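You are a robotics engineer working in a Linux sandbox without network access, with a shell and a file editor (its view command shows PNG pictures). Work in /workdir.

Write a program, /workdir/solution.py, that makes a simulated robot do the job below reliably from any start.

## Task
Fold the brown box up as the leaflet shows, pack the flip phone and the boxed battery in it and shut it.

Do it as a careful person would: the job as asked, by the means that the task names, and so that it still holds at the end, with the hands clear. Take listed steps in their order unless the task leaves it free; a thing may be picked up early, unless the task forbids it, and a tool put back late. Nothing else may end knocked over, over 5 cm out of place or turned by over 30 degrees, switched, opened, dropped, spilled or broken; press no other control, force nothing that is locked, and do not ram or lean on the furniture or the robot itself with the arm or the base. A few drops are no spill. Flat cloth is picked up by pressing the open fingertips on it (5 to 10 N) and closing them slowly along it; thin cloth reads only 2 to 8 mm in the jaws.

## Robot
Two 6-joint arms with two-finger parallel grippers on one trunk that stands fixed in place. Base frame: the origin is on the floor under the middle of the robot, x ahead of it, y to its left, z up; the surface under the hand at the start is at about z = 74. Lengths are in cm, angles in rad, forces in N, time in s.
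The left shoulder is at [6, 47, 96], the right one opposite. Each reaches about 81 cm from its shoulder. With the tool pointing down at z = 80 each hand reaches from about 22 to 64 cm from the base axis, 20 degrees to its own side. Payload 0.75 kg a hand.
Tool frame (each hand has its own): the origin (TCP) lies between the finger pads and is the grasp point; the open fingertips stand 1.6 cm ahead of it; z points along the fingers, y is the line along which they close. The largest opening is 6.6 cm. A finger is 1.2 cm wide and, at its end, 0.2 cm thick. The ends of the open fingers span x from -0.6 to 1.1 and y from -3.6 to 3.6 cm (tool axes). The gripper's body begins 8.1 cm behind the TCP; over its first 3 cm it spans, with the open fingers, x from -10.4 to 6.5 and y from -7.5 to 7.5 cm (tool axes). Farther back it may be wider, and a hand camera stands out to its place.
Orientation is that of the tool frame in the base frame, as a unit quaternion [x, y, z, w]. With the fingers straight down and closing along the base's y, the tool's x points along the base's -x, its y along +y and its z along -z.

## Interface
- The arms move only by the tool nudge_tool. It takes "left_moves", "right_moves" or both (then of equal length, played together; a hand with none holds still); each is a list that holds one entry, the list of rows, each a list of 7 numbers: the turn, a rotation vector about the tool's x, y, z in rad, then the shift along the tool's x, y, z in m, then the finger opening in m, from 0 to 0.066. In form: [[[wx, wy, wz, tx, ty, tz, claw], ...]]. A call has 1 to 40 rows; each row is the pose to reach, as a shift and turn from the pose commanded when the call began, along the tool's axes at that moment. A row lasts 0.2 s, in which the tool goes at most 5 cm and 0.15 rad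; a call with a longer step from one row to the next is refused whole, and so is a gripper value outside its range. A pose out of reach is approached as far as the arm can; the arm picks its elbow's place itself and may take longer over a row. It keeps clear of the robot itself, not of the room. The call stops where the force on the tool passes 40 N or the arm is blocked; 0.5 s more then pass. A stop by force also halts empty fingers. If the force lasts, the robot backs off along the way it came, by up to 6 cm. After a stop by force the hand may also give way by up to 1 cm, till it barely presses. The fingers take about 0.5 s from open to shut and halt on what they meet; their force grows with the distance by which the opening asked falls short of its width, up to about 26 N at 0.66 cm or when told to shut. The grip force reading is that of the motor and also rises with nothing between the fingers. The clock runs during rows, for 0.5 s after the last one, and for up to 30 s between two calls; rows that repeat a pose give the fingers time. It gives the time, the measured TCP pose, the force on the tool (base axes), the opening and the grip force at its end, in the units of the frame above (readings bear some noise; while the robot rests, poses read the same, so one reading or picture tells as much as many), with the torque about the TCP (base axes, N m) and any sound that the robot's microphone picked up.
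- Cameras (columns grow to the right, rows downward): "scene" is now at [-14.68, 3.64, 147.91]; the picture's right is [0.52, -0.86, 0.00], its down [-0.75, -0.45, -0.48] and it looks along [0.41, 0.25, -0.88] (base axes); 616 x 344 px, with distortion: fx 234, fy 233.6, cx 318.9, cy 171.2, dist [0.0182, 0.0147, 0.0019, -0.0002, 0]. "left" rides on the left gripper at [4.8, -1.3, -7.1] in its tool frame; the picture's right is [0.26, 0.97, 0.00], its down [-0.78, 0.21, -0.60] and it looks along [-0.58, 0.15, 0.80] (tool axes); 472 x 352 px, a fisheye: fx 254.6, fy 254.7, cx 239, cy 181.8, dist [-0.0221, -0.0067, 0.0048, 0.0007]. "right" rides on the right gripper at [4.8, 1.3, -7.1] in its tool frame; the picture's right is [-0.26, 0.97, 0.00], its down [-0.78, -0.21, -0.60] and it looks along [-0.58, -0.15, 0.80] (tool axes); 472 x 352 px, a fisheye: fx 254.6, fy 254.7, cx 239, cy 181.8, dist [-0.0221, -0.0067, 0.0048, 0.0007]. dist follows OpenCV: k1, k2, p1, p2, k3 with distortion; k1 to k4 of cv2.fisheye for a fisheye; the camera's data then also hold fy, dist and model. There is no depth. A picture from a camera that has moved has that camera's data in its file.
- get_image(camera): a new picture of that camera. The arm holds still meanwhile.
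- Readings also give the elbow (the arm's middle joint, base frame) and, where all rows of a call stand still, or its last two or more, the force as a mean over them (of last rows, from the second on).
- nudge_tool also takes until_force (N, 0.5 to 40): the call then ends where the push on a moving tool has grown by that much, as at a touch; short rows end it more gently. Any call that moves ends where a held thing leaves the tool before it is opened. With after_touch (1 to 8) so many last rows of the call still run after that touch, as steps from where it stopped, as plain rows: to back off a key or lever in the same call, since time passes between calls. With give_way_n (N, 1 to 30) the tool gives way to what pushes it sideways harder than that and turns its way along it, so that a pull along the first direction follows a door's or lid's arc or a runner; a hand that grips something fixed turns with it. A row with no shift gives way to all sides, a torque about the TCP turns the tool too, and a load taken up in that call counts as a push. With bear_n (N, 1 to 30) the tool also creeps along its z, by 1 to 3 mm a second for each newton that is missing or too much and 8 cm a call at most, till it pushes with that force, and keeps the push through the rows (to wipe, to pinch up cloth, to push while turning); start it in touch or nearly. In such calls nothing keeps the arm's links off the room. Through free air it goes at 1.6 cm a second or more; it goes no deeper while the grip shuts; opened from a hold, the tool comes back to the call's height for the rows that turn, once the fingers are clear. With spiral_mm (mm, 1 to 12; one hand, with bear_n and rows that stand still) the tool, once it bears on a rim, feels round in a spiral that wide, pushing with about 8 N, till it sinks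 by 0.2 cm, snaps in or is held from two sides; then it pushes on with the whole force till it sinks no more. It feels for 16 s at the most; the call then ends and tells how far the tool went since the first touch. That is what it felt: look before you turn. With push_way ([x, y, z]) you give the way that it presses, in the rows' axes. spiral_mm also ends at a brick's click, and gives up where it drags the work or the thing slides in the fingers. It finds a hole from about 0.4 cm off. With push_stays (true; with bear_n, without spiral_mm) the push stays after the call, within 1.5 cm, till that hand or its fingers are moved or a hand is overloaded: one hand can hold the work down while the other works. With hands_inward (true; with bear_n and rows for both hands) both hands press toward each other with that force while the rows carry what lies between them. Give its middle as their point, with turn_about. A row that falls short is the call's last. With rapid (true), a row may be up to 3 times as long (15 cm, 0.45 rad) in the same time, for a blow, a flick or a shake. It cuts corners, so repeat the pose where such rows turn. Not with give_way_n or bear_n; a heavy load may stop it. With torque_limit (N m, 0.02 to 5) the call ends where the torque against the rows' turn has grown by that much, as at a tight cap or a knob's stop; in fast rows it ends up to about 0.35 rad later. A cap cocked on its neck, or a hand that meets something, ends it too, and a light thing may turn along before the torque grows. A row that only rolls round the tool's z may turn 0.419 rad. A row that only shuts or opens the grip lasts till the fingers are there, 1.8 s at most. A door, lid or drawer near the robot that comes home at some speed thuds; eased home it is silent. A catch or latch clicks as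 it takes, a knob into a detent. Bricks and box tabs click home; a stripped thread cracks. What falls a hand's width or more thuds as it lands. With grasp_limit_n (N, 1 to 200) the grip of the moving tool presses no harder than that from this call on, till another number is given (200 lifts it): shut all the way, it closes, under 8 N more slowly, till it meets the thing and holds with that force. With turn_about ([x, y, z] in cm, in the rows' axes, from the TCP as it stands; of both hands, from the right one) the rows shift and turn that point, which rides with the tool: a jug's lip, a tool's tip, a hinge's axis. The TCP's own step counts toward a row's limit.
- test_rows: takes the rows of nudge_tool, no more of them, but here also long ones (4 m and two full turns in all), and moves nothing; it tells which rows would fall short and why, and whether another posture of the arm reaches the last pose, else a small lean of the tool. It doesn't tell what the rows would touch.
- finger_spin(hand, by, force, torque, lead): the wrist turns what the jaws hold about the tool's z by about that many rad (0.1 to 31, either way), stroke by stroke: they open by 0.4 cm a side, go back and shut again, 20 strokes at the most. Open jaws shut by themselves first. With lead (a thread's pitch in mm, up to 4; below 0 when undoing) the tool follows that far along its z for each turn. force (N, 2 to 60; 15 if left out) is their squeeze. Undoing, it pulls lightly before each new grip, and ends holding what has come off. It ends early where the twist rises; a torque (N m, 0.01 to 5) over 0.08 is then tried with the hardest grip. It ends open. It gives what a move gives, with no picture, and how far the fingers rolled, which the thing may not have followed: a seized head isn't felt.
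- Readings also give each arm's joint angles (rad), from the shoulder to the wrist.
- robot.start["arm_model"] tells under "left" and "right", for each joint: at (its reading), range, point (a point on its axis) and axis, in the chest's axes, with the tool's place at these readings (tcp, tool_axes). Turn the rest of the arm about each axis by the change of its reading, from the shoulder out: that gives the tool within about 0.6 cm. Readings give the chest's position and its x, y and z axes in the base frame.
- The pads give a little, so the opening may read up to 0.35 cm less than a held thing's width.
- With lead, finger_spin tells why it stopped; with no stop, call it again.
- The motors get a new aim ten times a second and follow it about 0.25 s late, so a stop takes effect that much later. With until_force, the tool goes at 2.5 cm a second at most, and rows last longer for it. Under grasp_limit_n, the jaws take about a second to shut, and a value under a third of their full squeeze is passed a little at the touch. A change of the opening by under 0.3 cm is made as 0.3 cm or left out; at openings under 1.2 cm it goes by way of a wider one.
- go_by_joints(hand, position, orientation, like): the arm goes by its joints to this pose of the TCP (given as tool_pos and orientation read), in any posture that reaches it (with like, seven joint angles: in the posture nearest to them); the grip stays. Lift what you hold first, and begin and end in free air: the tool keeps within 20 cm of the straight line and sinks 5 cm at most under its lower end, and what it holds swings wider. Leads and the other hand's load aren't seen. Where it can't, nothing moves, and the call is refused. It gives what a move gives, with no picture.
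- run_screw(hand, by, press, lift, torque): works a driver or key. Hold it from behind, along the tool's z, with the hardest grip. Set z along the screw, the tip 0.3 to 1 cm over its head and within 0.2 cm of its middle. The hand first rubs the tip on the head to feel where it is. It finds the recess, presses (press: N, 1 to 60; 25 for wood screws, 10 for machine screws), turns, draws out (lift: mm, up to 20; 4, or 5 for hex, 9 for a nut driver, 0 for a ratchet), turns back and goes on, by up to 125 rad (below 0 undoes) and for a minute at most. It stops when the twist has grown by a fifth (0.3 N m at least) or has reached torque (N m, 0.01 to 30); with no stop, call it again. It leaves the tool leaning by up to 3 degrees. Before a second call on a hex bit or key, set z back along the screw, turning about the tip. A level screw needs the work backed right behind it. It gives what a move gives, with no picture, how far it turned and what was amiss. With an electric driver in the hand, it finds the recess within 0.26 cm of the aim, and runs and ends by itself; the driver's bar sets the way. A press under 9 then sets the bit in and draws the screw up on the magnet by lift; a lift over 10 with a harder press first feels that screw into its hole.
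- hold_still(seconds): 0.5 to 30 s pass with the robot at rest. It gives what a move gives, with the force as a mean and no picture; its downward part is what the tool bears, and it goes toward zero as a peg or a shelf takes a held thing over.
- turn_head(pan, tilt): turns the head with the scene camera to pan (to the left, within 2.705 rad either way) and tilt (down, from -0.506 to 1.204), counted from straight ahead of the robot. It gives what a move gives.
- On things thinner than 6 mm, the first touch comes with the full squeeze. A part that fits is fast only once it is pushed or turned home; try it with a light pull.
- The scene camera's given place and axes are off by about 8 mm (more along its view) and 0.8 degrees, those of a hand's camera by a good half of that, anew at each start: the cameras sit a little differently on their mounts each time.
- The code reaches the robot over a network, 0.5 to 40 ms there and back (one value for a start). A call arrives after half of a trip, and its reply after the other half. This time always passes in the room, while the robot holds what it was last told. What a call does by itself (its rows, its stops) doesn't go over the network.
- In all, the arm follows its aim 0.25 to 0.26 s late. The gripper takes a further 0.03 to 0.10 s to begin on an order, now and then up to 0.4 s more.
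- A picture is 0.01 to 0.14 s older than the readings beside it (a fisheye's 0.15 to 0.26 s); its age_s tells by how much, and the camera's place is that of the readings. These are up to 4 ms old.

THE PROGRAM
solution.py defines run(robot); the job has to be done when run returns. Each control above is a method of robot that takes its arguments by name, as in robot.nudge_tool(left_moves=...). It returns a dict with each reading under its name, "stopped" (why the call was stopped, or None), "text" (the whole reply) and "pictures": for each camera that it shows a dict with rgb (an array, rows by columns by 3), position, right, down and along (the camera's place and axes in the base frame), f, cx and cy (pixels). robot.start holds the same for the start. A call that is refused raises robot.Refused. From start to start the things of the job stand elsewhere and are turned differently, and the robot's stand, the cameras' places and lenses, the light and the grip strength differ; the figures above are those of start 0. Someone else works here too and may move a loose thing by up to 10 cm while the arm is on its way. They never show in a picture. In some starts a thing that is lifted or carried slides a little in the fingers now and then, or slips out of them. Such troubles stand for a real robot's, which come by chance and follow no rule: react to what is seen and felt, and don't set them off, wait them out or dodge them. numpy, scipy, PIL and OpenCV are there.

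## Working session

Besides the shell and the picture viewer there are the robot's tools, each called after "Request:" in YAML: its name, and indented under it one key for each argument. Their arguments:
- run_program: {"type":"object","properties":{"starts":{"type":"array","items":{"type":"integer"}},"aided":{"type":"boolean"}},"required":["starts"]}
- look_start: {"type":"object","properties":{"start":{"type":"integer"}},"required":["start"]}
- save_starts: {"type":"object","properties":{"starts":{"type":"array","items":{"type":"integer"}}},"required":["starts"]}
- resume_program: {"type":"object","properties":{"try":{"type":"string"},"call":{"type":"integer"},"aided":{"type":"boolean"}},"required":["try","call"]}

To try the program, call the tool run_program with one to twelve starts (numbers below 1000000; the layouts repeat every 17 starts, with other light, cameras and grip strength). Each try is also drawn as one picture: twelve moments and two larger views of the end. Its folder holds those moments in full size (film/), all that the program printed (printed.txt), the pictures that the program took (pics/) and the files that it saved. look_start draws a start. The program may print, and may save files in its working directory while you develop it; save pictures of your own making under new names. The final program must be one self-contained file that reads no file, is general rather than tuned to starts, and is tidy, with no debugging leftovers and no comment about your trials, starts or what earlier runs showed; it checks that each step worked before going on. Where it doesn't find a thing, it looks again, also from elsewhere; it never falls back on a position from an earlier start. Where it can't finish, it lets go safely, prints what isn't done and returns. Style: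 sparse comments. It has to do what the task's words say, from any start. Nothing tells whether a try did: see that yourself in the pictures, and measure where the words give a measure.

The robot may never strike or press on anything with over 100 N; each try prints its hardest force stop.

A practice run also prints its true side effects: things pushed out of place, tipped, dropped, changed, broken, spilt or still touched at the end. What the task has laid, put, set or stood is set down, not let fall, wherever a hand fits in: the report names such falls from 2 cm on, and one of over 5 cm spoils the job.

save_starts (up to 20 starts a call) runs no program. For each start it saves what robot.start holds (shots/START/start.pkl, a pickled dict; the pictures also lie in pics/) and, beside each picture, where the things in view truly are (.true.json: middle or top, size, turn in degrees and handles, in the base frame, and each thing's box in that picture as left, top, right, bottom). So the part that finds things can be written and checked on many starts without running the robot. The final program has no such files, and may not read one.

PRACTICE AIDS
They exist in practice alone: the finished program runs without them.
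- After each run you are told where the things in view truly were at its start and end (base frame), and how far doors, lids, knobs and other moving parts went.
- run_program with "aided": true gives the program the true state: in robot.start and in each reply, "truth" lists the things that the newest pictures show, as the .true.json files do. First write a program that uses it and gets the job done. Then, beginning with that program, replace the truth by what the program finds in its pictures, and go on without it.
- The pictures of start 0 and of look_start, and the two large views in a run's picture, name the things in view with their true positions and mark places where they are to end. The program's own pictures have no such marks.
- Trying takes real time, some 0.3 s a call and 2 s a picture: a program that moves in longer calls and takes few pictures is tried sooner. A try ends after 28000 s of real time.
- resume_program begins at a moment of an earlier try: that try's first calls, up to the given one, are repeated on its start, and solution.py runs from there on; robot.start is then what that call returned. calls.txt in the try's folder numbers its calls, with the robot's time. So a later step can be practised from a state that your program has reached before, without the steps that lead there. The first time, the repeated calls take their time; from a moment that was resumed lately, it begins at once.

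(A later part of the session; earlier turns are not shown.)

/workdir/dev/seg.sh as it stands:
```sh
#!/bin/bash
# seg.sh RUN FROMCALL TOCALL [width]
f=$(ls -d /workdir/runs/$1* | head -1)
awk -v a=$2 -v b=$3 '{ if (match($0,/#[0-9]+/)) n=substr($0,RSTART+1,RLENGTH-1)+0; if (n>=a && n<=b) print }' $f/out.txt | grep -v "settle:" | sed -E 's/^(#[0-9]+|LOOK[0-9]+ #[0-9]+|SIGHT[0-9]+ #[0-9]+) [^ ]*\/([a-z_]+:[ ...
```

```bash
cd /workdir && cat dev/mock.py
```

```text
# dry run of src/ on an ideal robot with fake vision: python3 dev/mock.py START...
import traceback,sys,pickle,json,glob,os,time
for f in sorted(glob.glob('/workdir/src/?_*.py')): exec(compile(open(f).read(),f,'exec'),globals())
from scipy.spatial import cKDTree
np.set_printoptions(precision=1,suppress=True,linewidth=200)
def boxpts(x,y,z,h=1.2):
    g=np.array(np.meshgrid(*[np.linspace(a,b,max(2,int((b-a)/h)+1)) for a,b in(x,y,z)])).reshape(3,-1).T
    return g[np.any((g==g.min(0))|(g==g.max(0)),1)]
BODY=np.vstack([boxpts((-2.8,2.8),(-7.5,7.5),(-10.5,-7.5)),boxpts((-2.8,2.8),(-3.5,3.5),(-20,-10.5)),boxpts((4.5,6.8),(-2.5,2.5),(-9.8,-7.4)),boxpts((-12,-7),(-2.3,2.3),(-14,-9))])
def fingers(g): return np.array([[x,k*(g/2+y),1.6-b] for b in np.arange(0,7.6,1.) for x in(-.23-.35*b,.25,.74+.21*b) for y in(.09*b,.23+.41*b) for k in(-1,1)])
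def cloud(ch,q,g):
    p,R,P,A=ch.forward(q); arm=np.array([P[4]+(P[2]-P[4])*t+2.8*np.array(o) for t in np.linspace(0,1,16) for o in[(1,0,0),(-1,0,0),(0,1,0),(0,-1,0),(0,0,1),(0,0,-1)]])
    return p+BODY@R.T,p+fingers(g)@R.T,arm,np.linalg.norm(P[4]-P[1])
def where(): return '/'.join('%s:%d'%(f.name,f.lineno) for f in traceback.extract_stack() if 'd_job' in f.filename and f.name not in('run','attempt','<lambda>'))[-60:]
class Robot:
    class Refused(Exception): pass
    def __init__(s,S): s.start=S; s.r=dict(S,stopped=None,text=''); s.n=0; s.t=0; s.pics=0
    def nudge_tool(s,**kw):
        s.n+=1
        for k in('left','right'):
            if k+'_moves' in kw:
                rows=np.array(kw[k+'_moves'][0]); assert len(rows)<=40 and rows[:,6].min()>=0 and rows[:,6].max()<=.066+1e-9
                d=np.diff(np.vstack([0*rows[0],rows]),axis=0); assert norm(d[:,3:6],axis=1).max()<.05,where()
                for a,b in zip(np.vstack([0*rows[0],rows]),rows): assert norm(rotvec(rot(a[:3]).T@rot(b[:3])))<.15,where()
        s.t+=.2*len(rows)+.5; return s.r
    def hold_still(s,seconds): s.n+=1; s.t+=seconds; return s.r
    def turn_head(s,pan,tilt): return s.r
    def go_by_joints(s,**kw): return s.r
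    def test_rows(s,**kw): return s.r
_send=Rig.send
def send(s,rows,options):
    W['robot'].r=r=dict(W['robot'].r); job=W['job']; m=dict(hands=99,plate=99,table=99,leaflet=99,reach=99,q5=99,card=99,wall=99)
    card=cKDTree(job.card_points())
    for row in rows:
        C={h:cloud(h.chain,*((row[h][2][0],row[h][1].gap) if h in row else (h.q,h.gap))) for h in(s.left,s.right)}
        m['hands']=min(m['hands'],cKDTree(np.vstack(C[s.left][:3])).query(np.vstack(C[s.right][:3]))[0].min())
        for h in row:
            X=np.vstack(C[h][:3]); m['plate']=min(m['plate'],np.maximum(X[:,0]-18.5,X[:,2]-83.3).min()); m['table']=min(m['table'],C[h][0][:,2].min()-74)
            m['leaflet']=min(m['leaflet'],np.maximum(58+.35*(X[:,2]-74)-X[:,0],np.maximum(-X[:,1],X[:,1]-45)).min()); m['reach']=min(m['reach'],60.6-C[h][3]); m['q5']=min(m['q5'],abs(row[h][2][0][4])*10)
            m['card']=min(m['card'],card.query(C[h][0])[0].min()+1); m['wall']=min(m['wall'],60-np.vstack(C[h][:2])[:,1].max())
    bad={k:round(float(v),1) for k,v in m.items() if v<dict(q5=3.5).get(k,2)}
    if bad: print('  call',W['robot'].n,[h.side for h in row],bad,where())
    for h,(cmd,a,(q,load,way)) in rows[-1].items():
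        k=h.side; qq=np.array(r[k+'_joint angles'],float); qq[JOINTS]=q; p,R=h.chain.pose(q); g=a.gap
        for t,pl in W['things'].items():
            if g<t.width and norm((pl.p-p-R@TIP)[:2])<2 and (p+R@TIP)[2]<TABLE+1.5 and W['held'] is None and t.hand==k: W['held']=(t,h,R.T@(pl.p-p),R.T@heading(pl.heading))
        if W['held'] and W['held'][1] is h:
            t,_,d,e=W['held']; e=R@e; W['things'][t]=Place(p+R@d,np.degrees(np.arctan2(e[1],e[0])))
            if g>t.width: W['held']=None
            g=max(g,t.width)
        if 'seat_hem' in where(): g=max(g,.84)
        r.update({k+'_tool_pos':list(p),k+'_orientation':list(Rotation.from_matrix(R).as_quat()),k+'_joint angles':list(qq),k+'_gripper_width':g})
    if 'seat_hem' in where() and any(row[h][1].push[2]<-15 for h in row): r['text']='heard: click, click'
    else: r['text']=''
    _send(s,rows,options)
Rig.send=send
def view(s,hand=None): W['robot'].pics+=1; return namedtuple('V','hand')(hand)
def track(s,views):
    tr=s.tracker
    for i in range(3,17):
        if tr.P[i,i]>rad(3)**2 and tr.blank.names[i-2].split()[-1] in('side','wing','lid'): tr.x[i]+=rad(5)
    tr.P[:17,:17]=np.eye(17)*1e-6; tr.found=True
    if 'tuck_flap' in where(): tr.x[tr.index('lid')]=rad(93); tr.x[tr.index('back wall')]=rad(87)
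    return True
def find_box(s,view):
    if not W.get('found'): s.tracker.x[:3]=W['pose']; W['found']=1
    return True
def locate_finely(tr,view,thing,centre,size,floor): pl=W['things'][thing]; return Place(np.r_[pl.p[:2],floor],pl.heading),.8
Job.view,Job.track,Job.find_box=view,track,find_box; Tracker.evidence=lambda *a:0; Tracker.fit=lambda s,v:(s.x,)
_init=Job.__init__
def init(s,robot): _init(s,robot); W['job']=s
Job.__init__=init
_rec=Job.recover
def rec(s): print('  TROUBLE',sys.exc_info()[1],[f'{f.name}:{f.lineno}' for f in traceback.extract_tb(sys.exc_info()[2])][1:7]); raise SystemExit
Job.recover=rec
if os.path.exists('/workdir/dev/mock_extra.py'): exec(open('/workdir/dev/mock_extra.py').read())
for n in sys.argv[1:]:
    S=pickle.load(open(f'/workdir/shots/{n}/start.pkl','rb'))
    T=json.load(open(glob.glob(f'/workdir/shots/{n}/pics/*scene.true.json')[0])); T={t['name']:t for t in (T if isinstance(T,list) else T['things'])}
    b=T['brown box']; W=dict(robot=Robot(S),pose=np.r_[b['centre'][:2],rad(b['yaw']+90)],held=None,things={t:Place(np.r_[T[t.name]['centre'][:2],TABLE],T[t.name]['yaw']+90*(t is BATTERY)) for t in(PHONE,BATTERY)})
    print('start',n,W['pose']*[1,1,57.3],*[(p.p[:2],p.heading) for p in W['things'].values()]); t0=time.time()
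    try: run(W['robot'])
    except SystemExit: pass
    print('  end calls',W['robot'].n,'t %.0f'%W['robot'].t,'pics',W['robot'].pics,'cpu %.0f'%(time.time()-t0))
```

```bash
cd /workdir && bash dev/seg.sh 053_start29 444 526 170
```

```text
#444 travel:248 r [-25.5 4.2 19.3] e [0.1 0 0.4] g6.54 F [5 6 -0] 
MARK fold_lid_flaps.0 444 t=677
MARK fold_rlW.0 444 t=677
MARK move_box.17 444 t=677
#445 travel:248 l [0.1 9.4 8.1] e [0.1 0.2 -0.2] g6.61 F [-4 9 2] 
LOOK64 #447 approach:1028 ok [1 0.99] dpose [0.6 -0.1 0.6]
#448 carry_box:1110 l [0 9.3 6.8] e [0 0.1 -0.1] g4.48 F [2 -2 3] 
#449 carry_box:1112 l [0 9.3 3.7] e [0 0.1 0 ] g4.48 F [1 -2 2] 
#450 carry_box:1113 l [0.2 9.4 3.5] e [0.2 0.2 -0.2] g0.19 F [-2 3 5] box[37.2 3.4 85 ]
#451 carry_box:1114 l [1.8 8.8 3.6] e [0.2 0.1 -0.5] g0.19 F [4 -9 -4] box[37.6 3.2 74 ]
#452 carry_box:1115 l [1.8 8.7 3.6] e [0.1 0 -0.2] g3.50 F [-1 1 3] 
#453 carry_box:1116 l [1.7 8.7 7.8] e [0.1 0 -0.5] g6.57 F [0 -1 -5] 
LOOK65 #455 carry_box:1119 ok [1 1] dpose [0.6 -0.2 -0.1]
#456 travel:248 l [16.2 -9.4 8 ] e [0.3 0.1 -0.1] g6.57 F [-12 8 1] 
LOOK66 #458 approach:1028 ok [0.98 1 ] dpose [0.6 -0.3 -0.2]
#459 bend:1190 l [16.2 -6.1 1 ] e [0 0 -0.2] g6.57 F [-12 8 2] 
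#462 bend:1192 l [16.2 -5.9 0.3] e [-0 0.3 0 ] g6.46 F [-11 6 18] 
#463 bend:1194 l [16.2 -6.2 0.2] e [-0 -0 -0] g5.51 F [19 -7 11] box[37.5 3 74 ]
#464 bend:1202 l [15.9 -5.7 0.2] e [-0.3 0.8 -0.1] g5.17 F [12 -4 12] rlW=5 box[36.9 3 75 ]
#465 bend:1204 l [16 -5.8 -0 ] e [-0.2 0.7 -0.3] g4.14 F [8 -6 11] rlW=44 box[36.6 3.1 75 ]
#466 bend:1221 l [16.3 -6.2 6.2] e [0.1 0.1 -0.3] g6.61 F [-3 3 -3] rlW=20 box[36.2 3.3 75 ]
LOOK67 #468 bend:1224 ok [0.99 1 ] dpose [0.7 -0.3 0.1] rlW=20(+0.5)
MARK move_box.18 468 t=710
#469 bend:1190 l [16.1 -6 2.4] e [-0.1 -0 0 ] g6.61 F [1 -1 2] 
#470 bend:1192 l [16.1 -5.8 0.2] e [-0.1 0.2 -0.1] g6.61 F [-2 2 19] 
#471 bend:1194 l [16.1 -5.8 0.2] e [-0.1 0.2 -0.1] g6.04 F [-3 2 12] 
#472 bend:1202 l [16.1 -5.7 0.2] e [-0.1 0.1 -0.1] g5.89 F [5 -3 11] rlW=25
#473 bend:1204 l [16.3 -5.2 -0.1] e [0.1 0.6 -0.4] g2.77 F [5 0 10] rlW=101 box[35.8 3.3 78 ]
#474 bend:1221 l [16.2 -5.7 6 ] e [0 0.1 -0.5] g6.57 F [-0 -1 -4] rlW=51 box[35.6 3.4 78 ]
LOOK68 #476 bend:1224 ok [0.98 1 ] dpose [0.6 -0.3 0.1] rlW=51(-0.1)
MARK move_box.19 476 t=725
#477 bend:1190 l [16.4 -5.3 3.6] e [0.2 -0.1 -0.3] g6.57 F [11 -7 -4] 
#479 bend:1192 l [16.3 -5 0.2] e [0.1 0.2 -0 ] g6.57 F [0 -1 13] 
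#480 bend:1194 l [16.3 -5.1 0.2] e [0.1 0.2 -0.1] g5.21 F [6 -5 8] rlW=58 box[35.8 3.3 78 ]
#481 bend:1214 l [16.5 -4.8 0.2] e [0.3 0.6 -0.1] g2.47 F [5 1 18] rlW=131 box[35.6 3.3 80 ]
 ! #482 left hand out of reach, approached as far as the arm can: row 1 (row 1: the arm can't take that pose from this posture; short by 0.0 cm and 0.07 rad)
#482 bend:1217 l [16.6 -5.3 0.6] e [0.4 0.1 0.3] g2.58 F [-0 -0 1] rlW=128
#484 bend:1221 l [16.6 -3.3 5.9] e [0.4 1.7 -0.6] g6.61 F [-2 1 -4] rlW=72 box[34.7 3.3 82 ]
LOOK69 #486 bend:1224 ok [0.97 1 ] dpose [0.7 -0.2 0.3] rlW=72(+0.1)
MARK move_box.20 486 t=745
#488 travel:248 l [-0 9.4 8.4] e [-0 0.2 0.2] g6.61 F [4 -8 -3] 
LOOK70 #490 approach:1028 ok [1 1] dpose [0.7 -0.2 0.4]
#491 carry_box:1110 l [-0.2 9.3 7.4] e [-0.2 0.1 0.4] g4.48 F [0 -2 2] 
#493 carry_box:1112 l [0.2 9.3 3.6] e [0.2 0.1 -0.2] g4.48 F [-0 -2 3] 
#494 carry_box:1113 l [0.2 9.4 3.5] e [0.2 0.2 -0.3] g0.19 F [1 -3 6] 
#495 carry_box:1114 l [1.8 6 3.9] e [0.1 -0 -0.2] g0.19 F [-5 8 1] box[37.9 3.2 74 ]
#496 carry_box:1115 l [1.7 6 3.6] e [0.1 -0.1 -0.1] g3.50 F [-3 7 2] 
#497 carry_box:1116 l [1.9 6.1 7.9] e [0.2 0 -0.3] g6.57 F [-1 -1 -4] 
LOOK71 #499 carry_box:1119 ok [1 1] dpose [0.6 -0.2 0.2]
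#500 travel:248 l [16.1 -8.4 7.8] e [0.1 0.2 -0.3] g6.57 F [-12 7 1] 
LOOK72 #502 approach:1028 ok [0.98 1 ] dpose [0.7 -0.3 0.3]
#503 bend:1190 l [16.1 -5.2 4.3] e [-0.1 -0 -0.2] g6.57 F [-10 7 1] 
#506 bend:1192 l [16.3 -5.3 0.2] e [0.1 -0 -0 ] g6.61 F [1 -0 14] 
#507 bend:1194 l [16.4 -5.3 0.2] e [0.2 -0 -0.1] g4.07 F [3 -1 10] rlW=75 box[38.1 3.1 74 ]
#508 bend:1214 l [16.5 -5.3 0.1] e [0.3 0.3 -0.1] g2.28 F [-1 2 17] rlW=132 box[38.1 3.1 76 ]
 ! #509 left hand out of reach, approached as far as the arm can: row 1 (row 1: the arm can't take that pose from this posture; short by 0.0 cm and 0.052 rad)
#509 bend:1217 l [16.5 -6 0.7] e [0.3 -0.4 0.5] g2.36 F [-0 -1 0] rlW=127
#511 bend:1221 l [15.7 -3.1 8 ] e [-0.5 2.5 1.5] g6.57 F [1 -1 -4] rlW=75 box[37.1 2.7 79 ]
LOOK73 #513 bend:1224 ok [0.98 1 ] dpose [0.6 -0.2 -0.5] rlW=75(+0.4)
MARK move_box.21 513 t=784
#514 bend:1190 l [15.7 -4.1 6.6] e [-0.5 1.2 2 ] g6.57 F [2 -1 3] 
 ! #517 stopped in row 9 (left hand): the force on the tool passed its limit at 42 N (the readings are from after the stop); the commanded pose is now the measured one
#517 bend:1192 l [16.4 -9 2.6] e [0 0 0] g6.57 F [1 -1 2] box[38.6 1.7 78 ]
TROUBLE #517 stopped in row 9 (left hand): the force on the tool passed its limit at 42 N (the readings are from after the stop); the commanded pose is now the measured o
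#518 withdraw:1780 l [16.5 -9.1 2.5] e [0 -0.1 -0.1] g6.57 F [-10 2 21] 
#519 withdraw:1781 l [16.5 -9.1 2.5] e [0.1 -0.1 -0.1] g6.61 F [-10 3 21] 
#520 withdraw:1782 l [18.2 -8.6 9.5] e [1.4 -0.4 -2 ] g6.57 F [-1 0 -5] box[38.6 2 79 ]
#521 travel:236 l [18.2 -8.6 10.6] e [1.4 -0.4 -2 ] g6.57 F [-0 0 -5] 
#523 travel:248 l [36.6 9.8 22.2] e [0.4 -0.3 -0.6] g6.57 F [7 -2 0] 
LOOK74 #526 recover:1807 ok [1 1 1] dpose [0.7 -0.3 -0.2]
MARK fold_lid_flaps.1 526 t=798
MARK fold_rlW.1 526 t=798
MARK move_box.22 526 t=798
```

```bash
cd /workdir && ls runs/053_start29; sed -n 476,486p runs/053_start29/calls.txt | cut -c1-900
```

```text
calls.txt
film
film.png
looks.pkl
marks.pkl
out.txt
pics
printed.txt
solution.py
476 725.0 s get_image
477 726.3 s nudge_tool
478 727.0 s nudge_tool
479 729.2 s nudge_tool
480 730.6 s nudge_tool
481 732.7 s nudge_tool
482 733.9 s nudge_tool
483 740.4 s hold_still
484 744.8 s nudge_tool
485 744.8 s get_image
486 744.9 s get_image
```

```bash
cd /workdir && bash dev/seg.sh 053_start27 60 176 170; cat dev/looks.py
```

```text
#60 set_down:1585 r [16.7 -29.7 -0 ] e [-0 -0.1 0.3] g4.10 F [-11 -8 7] 
#61 set_down:1586 r [16.7 -29.7 -0.2] e [-0 -0.1 -0 ] g5.00 F [-6 -5 -0] 
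#62 set_down:1588 r [16.8 -29.6 7.9] e [0.1 -0.1 -0.3] g5.00 F [0 1 -5] 
#63 set_down:1589 r [16.8 -29.7 8 ] e [0.1 -0.1 -0.2] g6.61 F [-1 -2 1] 
SIGHT4 #64 sight:1515 boxed battery [50.9 -13.8 74 ] 270 0.84 err [0.11 0.66 0 ] 0
#65 travel:236 r [16.8 -29.7 11.7] e [0.1 -0.1 -0.2] g6.61 F [-0 1 -4] 
#66 travel:248 r [0.2 -42.5 19.3] e [-0.2 -0.1 0.5] g6.61 F [7 4 -0] 
SIGHT5 #67 find:1479 flip phone [53.5 40.5 74 ] 138 0.64 err [0.04 0.54 0 ] 16
MARK fold_sides.0 67 t=80
MARK fold_ls.0 67 t=80
MARK move_box.0 67 t=80
#68 travel:248 l [-1.3 -0.7 8 ] e [-0 0.1 0.1] g0.00 F [-6 5 2] 
#69 travel:250 l [-1.5 -0.6 5.8] e [-0 0.1 0 ] g0.00 F [1 -1 3] 
#70 drag:1081 l [-1.6 -0.7 1.2] e [-0.1 0 -0.1] g0.00 F [1 -1 4] 
#71 drag:1083 l [-1.6 -0.7 0.2] e [-0.1 0 -0 ] g0.00 F [2 -1 17] 
#72 drag:1084 l [-4.9 -4 0.2] e [-0.2 -0.2 -0.1] g0.00 F [7 -2 4] box[38.2 16.4 -12 ]
#73 drag:1086 l [-4.7 -4.2 8.4] e [-0.1 0 0 ] g6.61 F [-1 1 -4] 
LOOK13 #75 slide_box:1094 ok [0.98 1 ] dpose [-0.1 0.6 -0.3]
#76 travel:248 l [1.5 10.7 8 ] e [-0.2 0 -0.1] g6.61 F [7 -3 -3] 
LOOK14 #78 approach:1028 ok [0.96 0.99] dpose [-0.1 0.7 -0.3]
#79 bend:1190 l [1.4 7.2 1.3] e [-0.1 -0.2 0.1] g6.61 F [0 -0 2] 
#82 bend:1192 l [1.3 7.6 0.2] e [-0.2 0.2 -0.1] g6.52 F [-1 -3 20] 
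#83 bend:1194 l [1.3 7.8 0.2] e [-0.2 0.4 -0.1] g5.62 F [-4 16 22] box[38.4 16.5 -12 ]
#84 bend:1202 l [1.1 6.3 0.1] e [-0.4 -1.7 -0.1] g4.81 F [-4 8 17] ls=3 box[37.7 14.6 -12 ]
#85 bend:1204 l [1.2 6.5 -0 ] e [-0.3 -1.5 -0.3] g4.16 F [-1 0 19] ls=32 box[37.8 14.4 -11 ]
#86 bend:1221 l [1.5 7.2 6.2] e [-0 0.2 -0.3] g6.61 F [2 -1 -5] ls=11
LOOK15 #88 bend:1224 ok [0.99 0.98] dpose [-0.2 0.6 -0 ] ls=11(+2.8)
MARK move_box.1 88 t=108
#89 bend:1190 l [1.4 7.4 2.1] e [-0.1 0.1 -0.1] g6.61 F [0 -1 2] 
#92 bend:1192 l [1.5 7.3 0.3] e [0 0 0] g6.61 F [3 -4 14] 
#93 bend:1194 l [1.4 7.5 0.2] e [-0.1 0.2 -0 ] g5.94 F [-3 1 17] box[37.8 14.6 -11 ]
#94 bend:1202 l [1.3 7.6 0.2] e [-0.2 0.1 -0.1] g5.92 F [-8 5 20] ls=14
#95 bend:1204 l [1.6 8 -0 ] e [0.1 0.5 -0.3] g4.00 F [-1 10 19] ls=49 box[37.8 13.8 -9 ]
#96 bend:1221 l [1.5 8.4 6.3] e [-0 -0 -0.2] g6.57 F [4 -4 -4] ls=25
LOOK16 #98 bend:1224 ok [1 0.97] dpose [-0.2 0.6 -0.2] ls=25(+3.3)
MARK move_box.2 98 t=123
#99 bend:1190 l [1.4 6.8 3.1] e [-0.1 -0.1 -0.1] g6.57 F [-6 5 2] 
#102 bend:1192 l [1.5 7.3 0.2] e [0 0.3 -0.1] g6.61 F [2 -2 15] 
#103 bend:1194 l [1.4 7.4 0.2] e [-0.1 0.5 -0.1] g5.47 F [-5 2 18] box[37.7 14 -9 ]
#104 bend:1214 l [1.9 8.6 0.9] e [0.4 0.8 0.6] g3.44 F [-6 17 31] ls=62 box[38 12.3 -7 ]
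 ! #105 stopped in row 4 (left hand): the force on the tool passed its limit at 40 N (the readings are from after the stop); the commanded pose is now the measured one
#105 bend:1217 l [2.2 8.2 2.9] e [0 0 0] g4.34 F [-1 -1 6] ls=32 box[38 12 -7]
TROUBLE #105 stopped in row 4 (left hand): the force on the tool passed its limit at 40 N (the readings are from after the stop); the commanded pose is now the measured o
#106 withdraw:1780 l [2.6 8 3.1] e [0.4 -0.1 0.3] g0.40 F [7 -6 -4] 
#107 withdraw:1781 l [2.7 8.2 3.5] e [0.6 0 0.7] g6.55 F [3 -3 -1] box[38.1 11.7 -7 ]
#108 withdraw:1782 l [2.6 5.7 11.6] e [0.2 -0.2 0.4] g6.57 F [0 0 -5] 
#109 travel:236 l [2.6 5.6 13.9] e [0.2 -0.3 0.3] g6.57 F [-0 0 -5] 
#110 travel:248 l [-6.7 24.9 23.3] e [-0.1 -0 0.4] g6.57 F [6 -3 1] 
LOOK17 #113 recover:1807 ok [0.85 0.97 0.89] dpose [-0.1 0.6 0.3] lfe=0(-14.6) ls=32(+29.0) lbe=0(-7.9)
MARK fold_sides.1 113 t=141
MARK fold_ls.1 113 t=141
MARK move_box.3 113 t=141
#114 travel:248 l [2 8.4 8.7] e [0.2 -0.2 0.6] g6.57 F [-7 5 1] 
LOOK18 #116 approach:1028 ok [0.67 0.89] dpose [-0.1 0.6 0.2] lfe=0(-13.5) ls=32(+28.7) lbe=0(-4.6)
#117 bend:1190 l [1.6 5.3 5.1] e [0.1 -0.1 0.1] g6.57 F [1 -1 3] 
#120 bend:1192 l [1.6 5.5 0.2] e [0.1 0.1 -0.1] g6.50 F [5 -6 13] ls=0
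#121 bend:1194 l [1.5 5.8 0.1] e [-0 0.4 -0.1] g5.38 F [-4 4 17] 
#122 bend:1214 l [1.5 6 -0 ] e [0 -0.1 -0.3] g1.84 F [-4 10 20] ls=12 box[38.1 12.1 -7 ]
#123 bend:1217 l [1.6 6 0.1] e [0.1 -0.1 -0.1] g1.39 F [7 -1 16] 
#125 bend:1221 l [1.5 6.3 6.2] e [0 0.1 -0.3] g6.59 F [6 -5 -4] 
LOOK19 #127 bend:1224 ok [0.91 0.96] dpose [-0.1 0.6 -0.1] lfe=0(-22.4) ls=13(+27.7) lbe=1(-5.5)
MARK move_box.4 127 t=177
#128 bend:1190 l [1.6 6.5 4.1] e [0.1 -0 0.1] g6.59 F [1 -1 3] 
#129 bend:1192 l [1.4 6.6 0.2] e [-0.1 0.1 -0.1] g6.61 F [-4 0 18] box[38 11.9 -7 ]
#130 bend:1194 l [1.4 7 0.1] e [-0.1 0.5 -0.2] g6.41 F [-1 1 22] 
 ! #131 stopped in row 10 (left hand): the force on the tool passed its limit at 40 N (the readings are from after the stop); the commanded pose is now the measured one
#131 bend:1214 l [2.2 7.9 3.3] e [0 0 0] g6.01 F [3 -4 5] ls=31 box[38.6 11.2 -5 ]
TROUBLE #131 stopped in row 10 (left hand): the force on the tool passed its limit at 40 N (the readings are from after the stop); the commanded pose is now the measured 
#132 withdraw:1780 l [2.3 7.8 3.3] e [0.1 -0 -0.1] g1.84 F [-6 8 3] 
#133 withdraw:1781 l [2.3 8 3.5] e [0.1 0.2 0.2] g6.43 F [-4 4 7] 
#134 withdraw:1782 l [2.5 5.7 11.2] e [0.1 0.2 -0.3] g6.59 F [0 0 -5] box[38.7 11 -5 ]
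#135 travel:236 l [2.5 5.7 13.1] e [0 0.2 -0.5] g6.59 F [0 1 -4] 
#136 travel:248 l [-6.5 27.1 22.4] e [-0.2 0.2 -0.4] g6.59 F [6 -2 1] 
LOOK20 #139 recover:1807 ok [0.8 0.98 0.91] dpose [-0.1 0.6 0.7] lfe=0(-8.8) ls=31(+27.0) lbe=1(-13.4)
MARK fold_sides.2 139 t=194
MARK fold_ls.2 139 t=194
MARK move_box.5 139 t=194
#140 travel:248 l [1.6 8.4 8.3] e [-0.1 -0.4 0.2] g6.59 F [-6 5 1] 
LOOK21 #142 approach:1028 ok [0.64 0.92] dpose [-0.1 0.6 0.6] lfe=0(-8.1) ls=31(+26.4) lbe=1(-8.7)
#143 bend:1190 l [1.5 5.5 4.8] e [0 -0.1 0 ] g6.59 F [1 0 3] 
#144 bend:1192 l [1.4 5.7 0.2] e [-0.1 0.2 -0.1] g6.52 F [1 -4 15] ls=-0
#145 bend:1194 l [1.3 5.9 0.1] e [-0.2 0.3 -0.2] g5.38 F [-6 5 19] box[38.6 11.2 -5 ]
#146 bend:1214 l [1.4 6.2 -0.1] e [-0.1 -0 -0.4] g1.67 F [-6 12 22] ls=13 box[38.7 11.6 -5 ]
#147 bend:1217 l [1.5 6.2 0.1] e [-0 0 -0.1] g1.24 F [5 -1 16] 
#149 bend:1221 l [1.4 6.6 6.2] e [-0.1 0.3 -0.3] g6.61 F [7 -6 -5] box[38.6 11.4 -5 ]
LOOK22 #151 bend:1224 ok [0.85 0.96] dpose [-0.1 0.6 -0.1] lfe=0(-21.4) ls=13(+28.9) lbe=1(-4.5)
MARK move_box.6 151 t=229
#152 bend:1190 l [1.9 6.7 4.1] e [0.4 0.3 0.1] g6.61 F [1 -1 3] 
#155 bend:1192 l [1 6.4 0.1] e [-0.5 0 -0.1] g6.61 F [0 -2 17] ls=0
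#156 bend:1194 l [0.9 6.4 0.1] e [-0.6 0.1 -0.2] g5.42 F [-7 5 19] 
#157 bend:1214 l [1.1 6.6 0.1] e [-0.4 -0.2 -0.2] g2.02 F [-7 11 23] ls=12 box[38.7 11.6 -5 ]
#158 bend:1217 l [1 6.6 0.2] e [-0.5 -0.2 -0.1] g1.22 F [0 4 15] 
#160 bend:1221 l [1.3 6.7 6.4] e [-0.2 0.1 -0.1] g6.59 F [7 -5 -3] box[38.8 11.2 -5 ]
LOOK23 #162 bend:1224 ok [1 0.76] dpose [-0.1 0.6 -0.2] lfe=0(-18.5) ls=12(+85.1) lbe=1(-16.0)
MARK fold_rs.0 162 t=258
MARK move_box.7 162 t=258
#163 travel:233 l [-0.3 9.3 8 ] e [-0.3 0.1 -0.2] g6.59 F [6 -5 -3] 
LOOK24 #165 approach:1028 ok [0.83 0.8 ] dpose [-0.1 0.6 -0.2] lfe=0(-18.5) ls=12(+84.7) lbe=1(-16.0)
#166 carry_box:1110 l [-0.4 9.3 6.8] e [-0.4 0.1 -0.1] g4.48 F [-6 5 1] 
#169 carry_box:1112 l [-0 9.1 3.8] e [-0 -0.1 0 ] g4.48 F [0 -1 2] 
#170 carry_box:1113 l [-0.1 9.3 3.5] e [-0.1 0.1 -0.3] g0.00 F [-2 1 2] 
#171 carry_box:1114 l [-9.4 9.7 4 ] e [0 0.1 -0 ] g0.00 F [3 -3 -4] 
#172 carry_box:1115 l [-9.4 9.7 3.6] e [-0 0.2 -0.1] g3.49 F [-0 0 3] 
#173 carry_box:1116 l [-9.2 9.5 8.1] e [0.2 -0 -0.1] g6.61 F [0 -1 -5] 
LOOK25 #175 carry_box:1119 FAILED [0.14 0.21] dpose [-7.2 1.2 11.6] lfe=0(-15.2) ls=12(+85.2) lbe=1(-16.5)
LOOK26 #175 find_box:1022 ok [0.91] dpose [-0.1 0.6 -0.3] lfe=0(-18.5) ls=12(+85.1) lbe=1(-16.9)
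LOOK27 #175 carry_box:1119 ok [0.77 0.9 ] dpose [-0.1 0.6 -0.2] lfe=0(-3.0) ls=12(+84.4) lbe=1(-16.4)
#176 travel:248 l [0.2 9.5 8.3] e [0.2 0.3 0 ] g6.61 F [-7 4 2] 
# offline access to a run's looks: L=load('040_start9'); tr,views=rebuild(L,k)
import sys,pickle,json,glob,time
for f in sorted(glob.glob('/workdir/src/?_*.py')): exec(compile(open(f).read(),f,'exec'),globals())
np.set_printoptions(precision=2,suppress=True,linewidth=200)
def load(run): return pickle.load(open(sorted(glob.glob(f'/workdir/runs/{run}*'))[0]+'/looks.pkl','rb'))
def mkview(L,v):
    pic=dict(v['pic']); pic['rgb']=cv2.imdecode(pic['png'],1); hand=None
    if v['side']:
        hand=Hand.__new__(Hand); hand.side=v['side']; hand.chain=Chain.__new__(Chain); hand.chain.__dict__.update(L['chains'][v['side']]); hand.rig=type('R',(),dict(reading=v['read'])); hand.way=v['way']
    return View(pic,L['casts'][v['side'] or 'scene'],hand)
TR=Tracker()
def rebuild(L,k):
    r=L['looks'][k]; tr=TR; tr.x,tr.P,tr.finger_looks=r['x'].copy(),r['P'].copy(),dict(r['fl']); views=[mkview(L,v) for v in r['views']]
    for view in views:
        for t in PHONE,BATTERY:
            if t.name in r['places']:
                px=view.project(corners(t,Place(*r['places'][t.name]),.4),*tr.camera(view,tr.x)[:2])
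                if abs(px).max()<1000: cv2.fillConvexPoly(view.hidden,cv2.convexHull(px.astype(np.int32)),1)
    return tr,views
def draw(tr,view,x,scale=2,crop=None):
    im=cv2.resize(view.picture['rgb'][:,:,::-1],None,fx=scale,fy=scale,interpolation=cv2.INTER_CUBIC); e=tr.edges(view,x)
    for p,k in zip(e.pixels,e.kind): cv2.circle(im,tuple(np.round(((p+.5)*scale-.5)*8).astype(int).tolist()),8,[(0,0,255),(255,0,0),(0,255,0),(255,255,0),(0,255,255)][k],-1,cv2.LINE_AA,3)
    if not view.hand and len(e.pixels):
        c=((e.pixels.min(0)+e.pixels.max(0))/2*scale).astype(int); h,w=int(352*scale/3.2),int(472*scale/3.2); x0=np.clip(c[0]-w//2,0,im.shape[1]-w); y0=np.clip(c[1]-h//2,0,im.shape[0]-h)
        im=cv2.resize(view.picture['rgb'][:,:,::-1],None,fx=scale*3.2,fy=scale*3.2,interpolation=cv2.INTER_CUBIC)
        for p,k in zip(e.pixels,e.kind): cv2.circle(im,tuple(np.round(((p+.5)*scale*3.2-.5)*8).astype(int).tolist()),8,[(0,0,255),(255,0,0),(0,255,0),(255,255,0),(0,255,255)][k],-1,cv2.LINE_AA,3)
        im=im[int(y0*3.2):,int(x0*3.2):]
    return im[:int(352*scale),:int(472*scale)]
def true_x(tr,r,x):
    x=x.copy()
    for n,v in r['ang'].items(): x[tr.index(n)]=rad(v)
    return x
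def show(L,ks,mode='post',scale=1.7,out='/tmp/a.png'):
    rows=[]
    for k in ks:
        tr,views=rebuild(L,k); r=L['looks'][k]; x=r['post'] if mode=='post' else r['x'] if mode=='prior' else true_x(tr,r,r['post']) if mode=='true' else tr.fit(views)[0]
        ims=[draw(tr,v,x,scale) for v in views]; H,W=int(352*scale),int(472*scale); ims=[np.pad(i,((0,H-i.shape[0]),(0,W-i.shape[1]),(0,0))) for i in ims]; rows.append(np.hstack(ims))
    W=max(r.shape[1] for r in rows); cv2.imwrite(out,np.vstack([np.pad(r,((0,0),(0,W-r.shape[1]),(0,0))) for r in rows]))
if __name__=='__main__' and len(sys.argv)>2: show(load(sys.argv[1]),[int(a) for a in sys.argv[2].split(',')],*sys.argv[3:4])
```

```bash
cd /workdir && bash dev/seg.sh 053_start32 122 146 170; echo; bash dev/seg.sh 053_start33 466 490 170
```

```text
#122 bend:1217 l [1.4 6.4 0.3] e [-0.1 0.1 0 ] g1.33 F [4 -1 17] lfe=-12 ls=142 lbe=-12 box[36.5 14.2 10 ]
 ! #124 stopped in row 1 (left hand): the held thing left the tool; the commanded pose is now the measured one
#125 bend:1221 l [1.6 6.6 6.4] e [0.1 0.1 -0.1] g6.59 F [5 -5 -4] lfe=-10 ls=87 lbe=-10
LOOK17 #127 bend:1224 ok [0.97 0.96] dpose [0.9 -0 0.2] lfe=-10(-1.0) ls=87(-0.7) lbe=-10(+0.2)
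MARK move_box.4 127 t=183
#128 bend:1190 l [1.7 4.9 5.7] e [0.2 0.1 0.2] g6.59 F [-5 4 2] 
#131 bend:1192 l [1.3 4.8 0.3] e [-0.2 -0 -0 ] g6.59 F [1 -5 16] 
#132 bend:1194 l [1.3 5 0.2] e [-0.2 0.2 -0.1] g4.29 F [-6 4 21] ls=92
#133 bend:1214 l [1.3 4.9 0.1] e [-0.2 -0.3 -0.2] g2.81 F [-5 10 21] lfe=-12 ls=138 lbe=-12
#134 bend:1217 l [1.4 5.3 0.3] e [-0.1 0 0 ] g1.99 F [2 3 16] lfe=-28 ls=149 lbe=-28
 ! #136 stopped in row 1 (left hand): the force on the tool passed its limit at 40 N (the readings are from after the stop); the commanded pose is now the measured one
#136 bend:1221 l [1.7 5.2 2.3] e [0 0 0] g2.61 F [-1 2 -1] lfe=-30 ls=137 lbe=-30 box[36.5 13.9 9 ]
TROUBLE #136 stopped in row 1 (left hand): the force on the tool passed its limit at 40 N (the readings are from after the stop); the commanded pose is now the measured o
#137 withdraw:1780 l [1.9 5.5 3.4] e [0.2 0.3 1 ] g6.40 F [4 -3 9] ls=92 box[37 13 9]
#138 withdraw:1781 l [1.9 5.5 3.4] e [0.2 0.3 1 ] g6.40 F [3 -3 9] 
#139 withdraw:1782 l [1.7 3.1 10.1] e [-0.1 0.2 -0.5] g6.55 F [-0 2 -4] 
#140 travel:236 l [1.6 3 13.1] e [-0.2 0.1 -0.5] g6.55 F [-1 2 -4] 
#141 travel:248 l [1.6 26.2 22.7] e [-0.2 0.3 -0.1] g6.55 F [6 -2 2] 
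LOOK18 #144 recover:1807 ok [0.99 1 0.97] dpose [0.9 -0.1 0.2] lfe=-30(-1.1) ls=92(-1.4) lbe=-30(+2.1)
MARK fold_sides.1 144 t=216
MARK fold_ls.1 144 t=216
MARK fold_rs.0 144 t=216
MARK move_box.5 144 t=216
#145 travel:248 l [-0.2 8.9 7.9] e [-0.2 -0.3 -0.4] g6.55 F [-5 5 2] 

#468 bend:1192 l [16.4 -5.1 0.2] e [0.2 0.2 -0.1] g6.60 F [-5 4 16] 
#469 bend:1194 l [16.3 -5.1 0.1] e [0.1 0.1 -0.2] g3.84 F [2 -2 12] rlW=82 box[38.2 2.4 74 ]
#470 bend:1214 l [16.3 -4.9 0 ] e [0.1 0.5 -0.2] g2.26 F [3 -2 12] rlW=138 box[38 2.4 75 ]
 ! #471 left hand out of reach, approached as far as the arm can: row 1 (row 1: the arm can't take that pose from this posture; short by 0.0 cm and 0.052 rad)
#471 bend:1217 l [16.4 -5.6 0.7] e [0.2 -0.2 0.4] g2.70 F [2 -1 2] rlW=126
#473 bend:1221 l [15.9 -2.5 7.5] e [-0.3 2.7 1 ] g6.60 F [-2 0 -4] rlW=79 box[37.1 2.1 78 ]
LOOK70 #475 bend:1224 ok [0.99 1 ] dpose [0.5 0.4 0.6] rlW=79(+0.2)
MARK move_box.19 475 t=730
#476 bend:1190 l [15.7 -3.9 6.3] e [-0.5 1.4 1.7] g6.60 F [2 -1 3] 
#479 bend:1192 l [16.5 -5.7 0.3] e [0.3 -0.5 0 ] g6.60 F [-18 10 33] box[38.1 1.4 78 ]
#480 bend:1194 l [16.4 -6.1 0.2] e [0.2 -0.9 -0 ] g3.91 F [-3 2 26] rlW=121 box[38.7 1.2 78 ]
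 ! #481 stopped in row 5 (left hand): the force on the tool passed its limit at 40 N (the readings are from after the stop); the commanded pose is now the measured one
#481 bend:1214 l [16 -7.3 2.2] e [0 0 0] g1.67 F [-2 2 1] rlW=163 box[39.5 0.8 78 ]
TROUBLE #481 stopped in row 5 (left hand): the force on the tool passed its limit at 40 N (the readings are from after the stop); the commanded pose is now the measured o
#482 withdraw:1780 l [16.1 -8 2.1] e [0.1 -0.7 -0.1] g1.58 F [-13 4 18] box[39.9 0.7 78 ]
#483 withdraw:1781 l [16.7 -9.5 3.2] e [0.6 -2.3 1 ] g6.35 F [1 -2 16] rlW=89 box[39.6 0.9 79 ]
#484 withdraw:1782 l [18 -6.5 8.8] e [1.7 -1 -2 ] g6.60 F [-1 1 -4] box[39 1.8 81 ]
#485 travel:236 l [17.7 -6.4 11.2] e [1.5 -0.8 -2 ] g6.60 F [-1 1 -5] 
#487 travel:248 l [36.4 9.7 22.2] e [0.2 -0.4 -0.7] g6.60 F [7 -2 2] 
LOOK71 #490 recover:1807 ok [1 1 0.99] dpose [0.6 0.4 0.9]
MARK fold_lid_flaps.1 490 t=747
MARK fold_rlW.1 490 t=747
MARK fold_llW.0 490 t=747
MARK move_box.20 490 t=747
```

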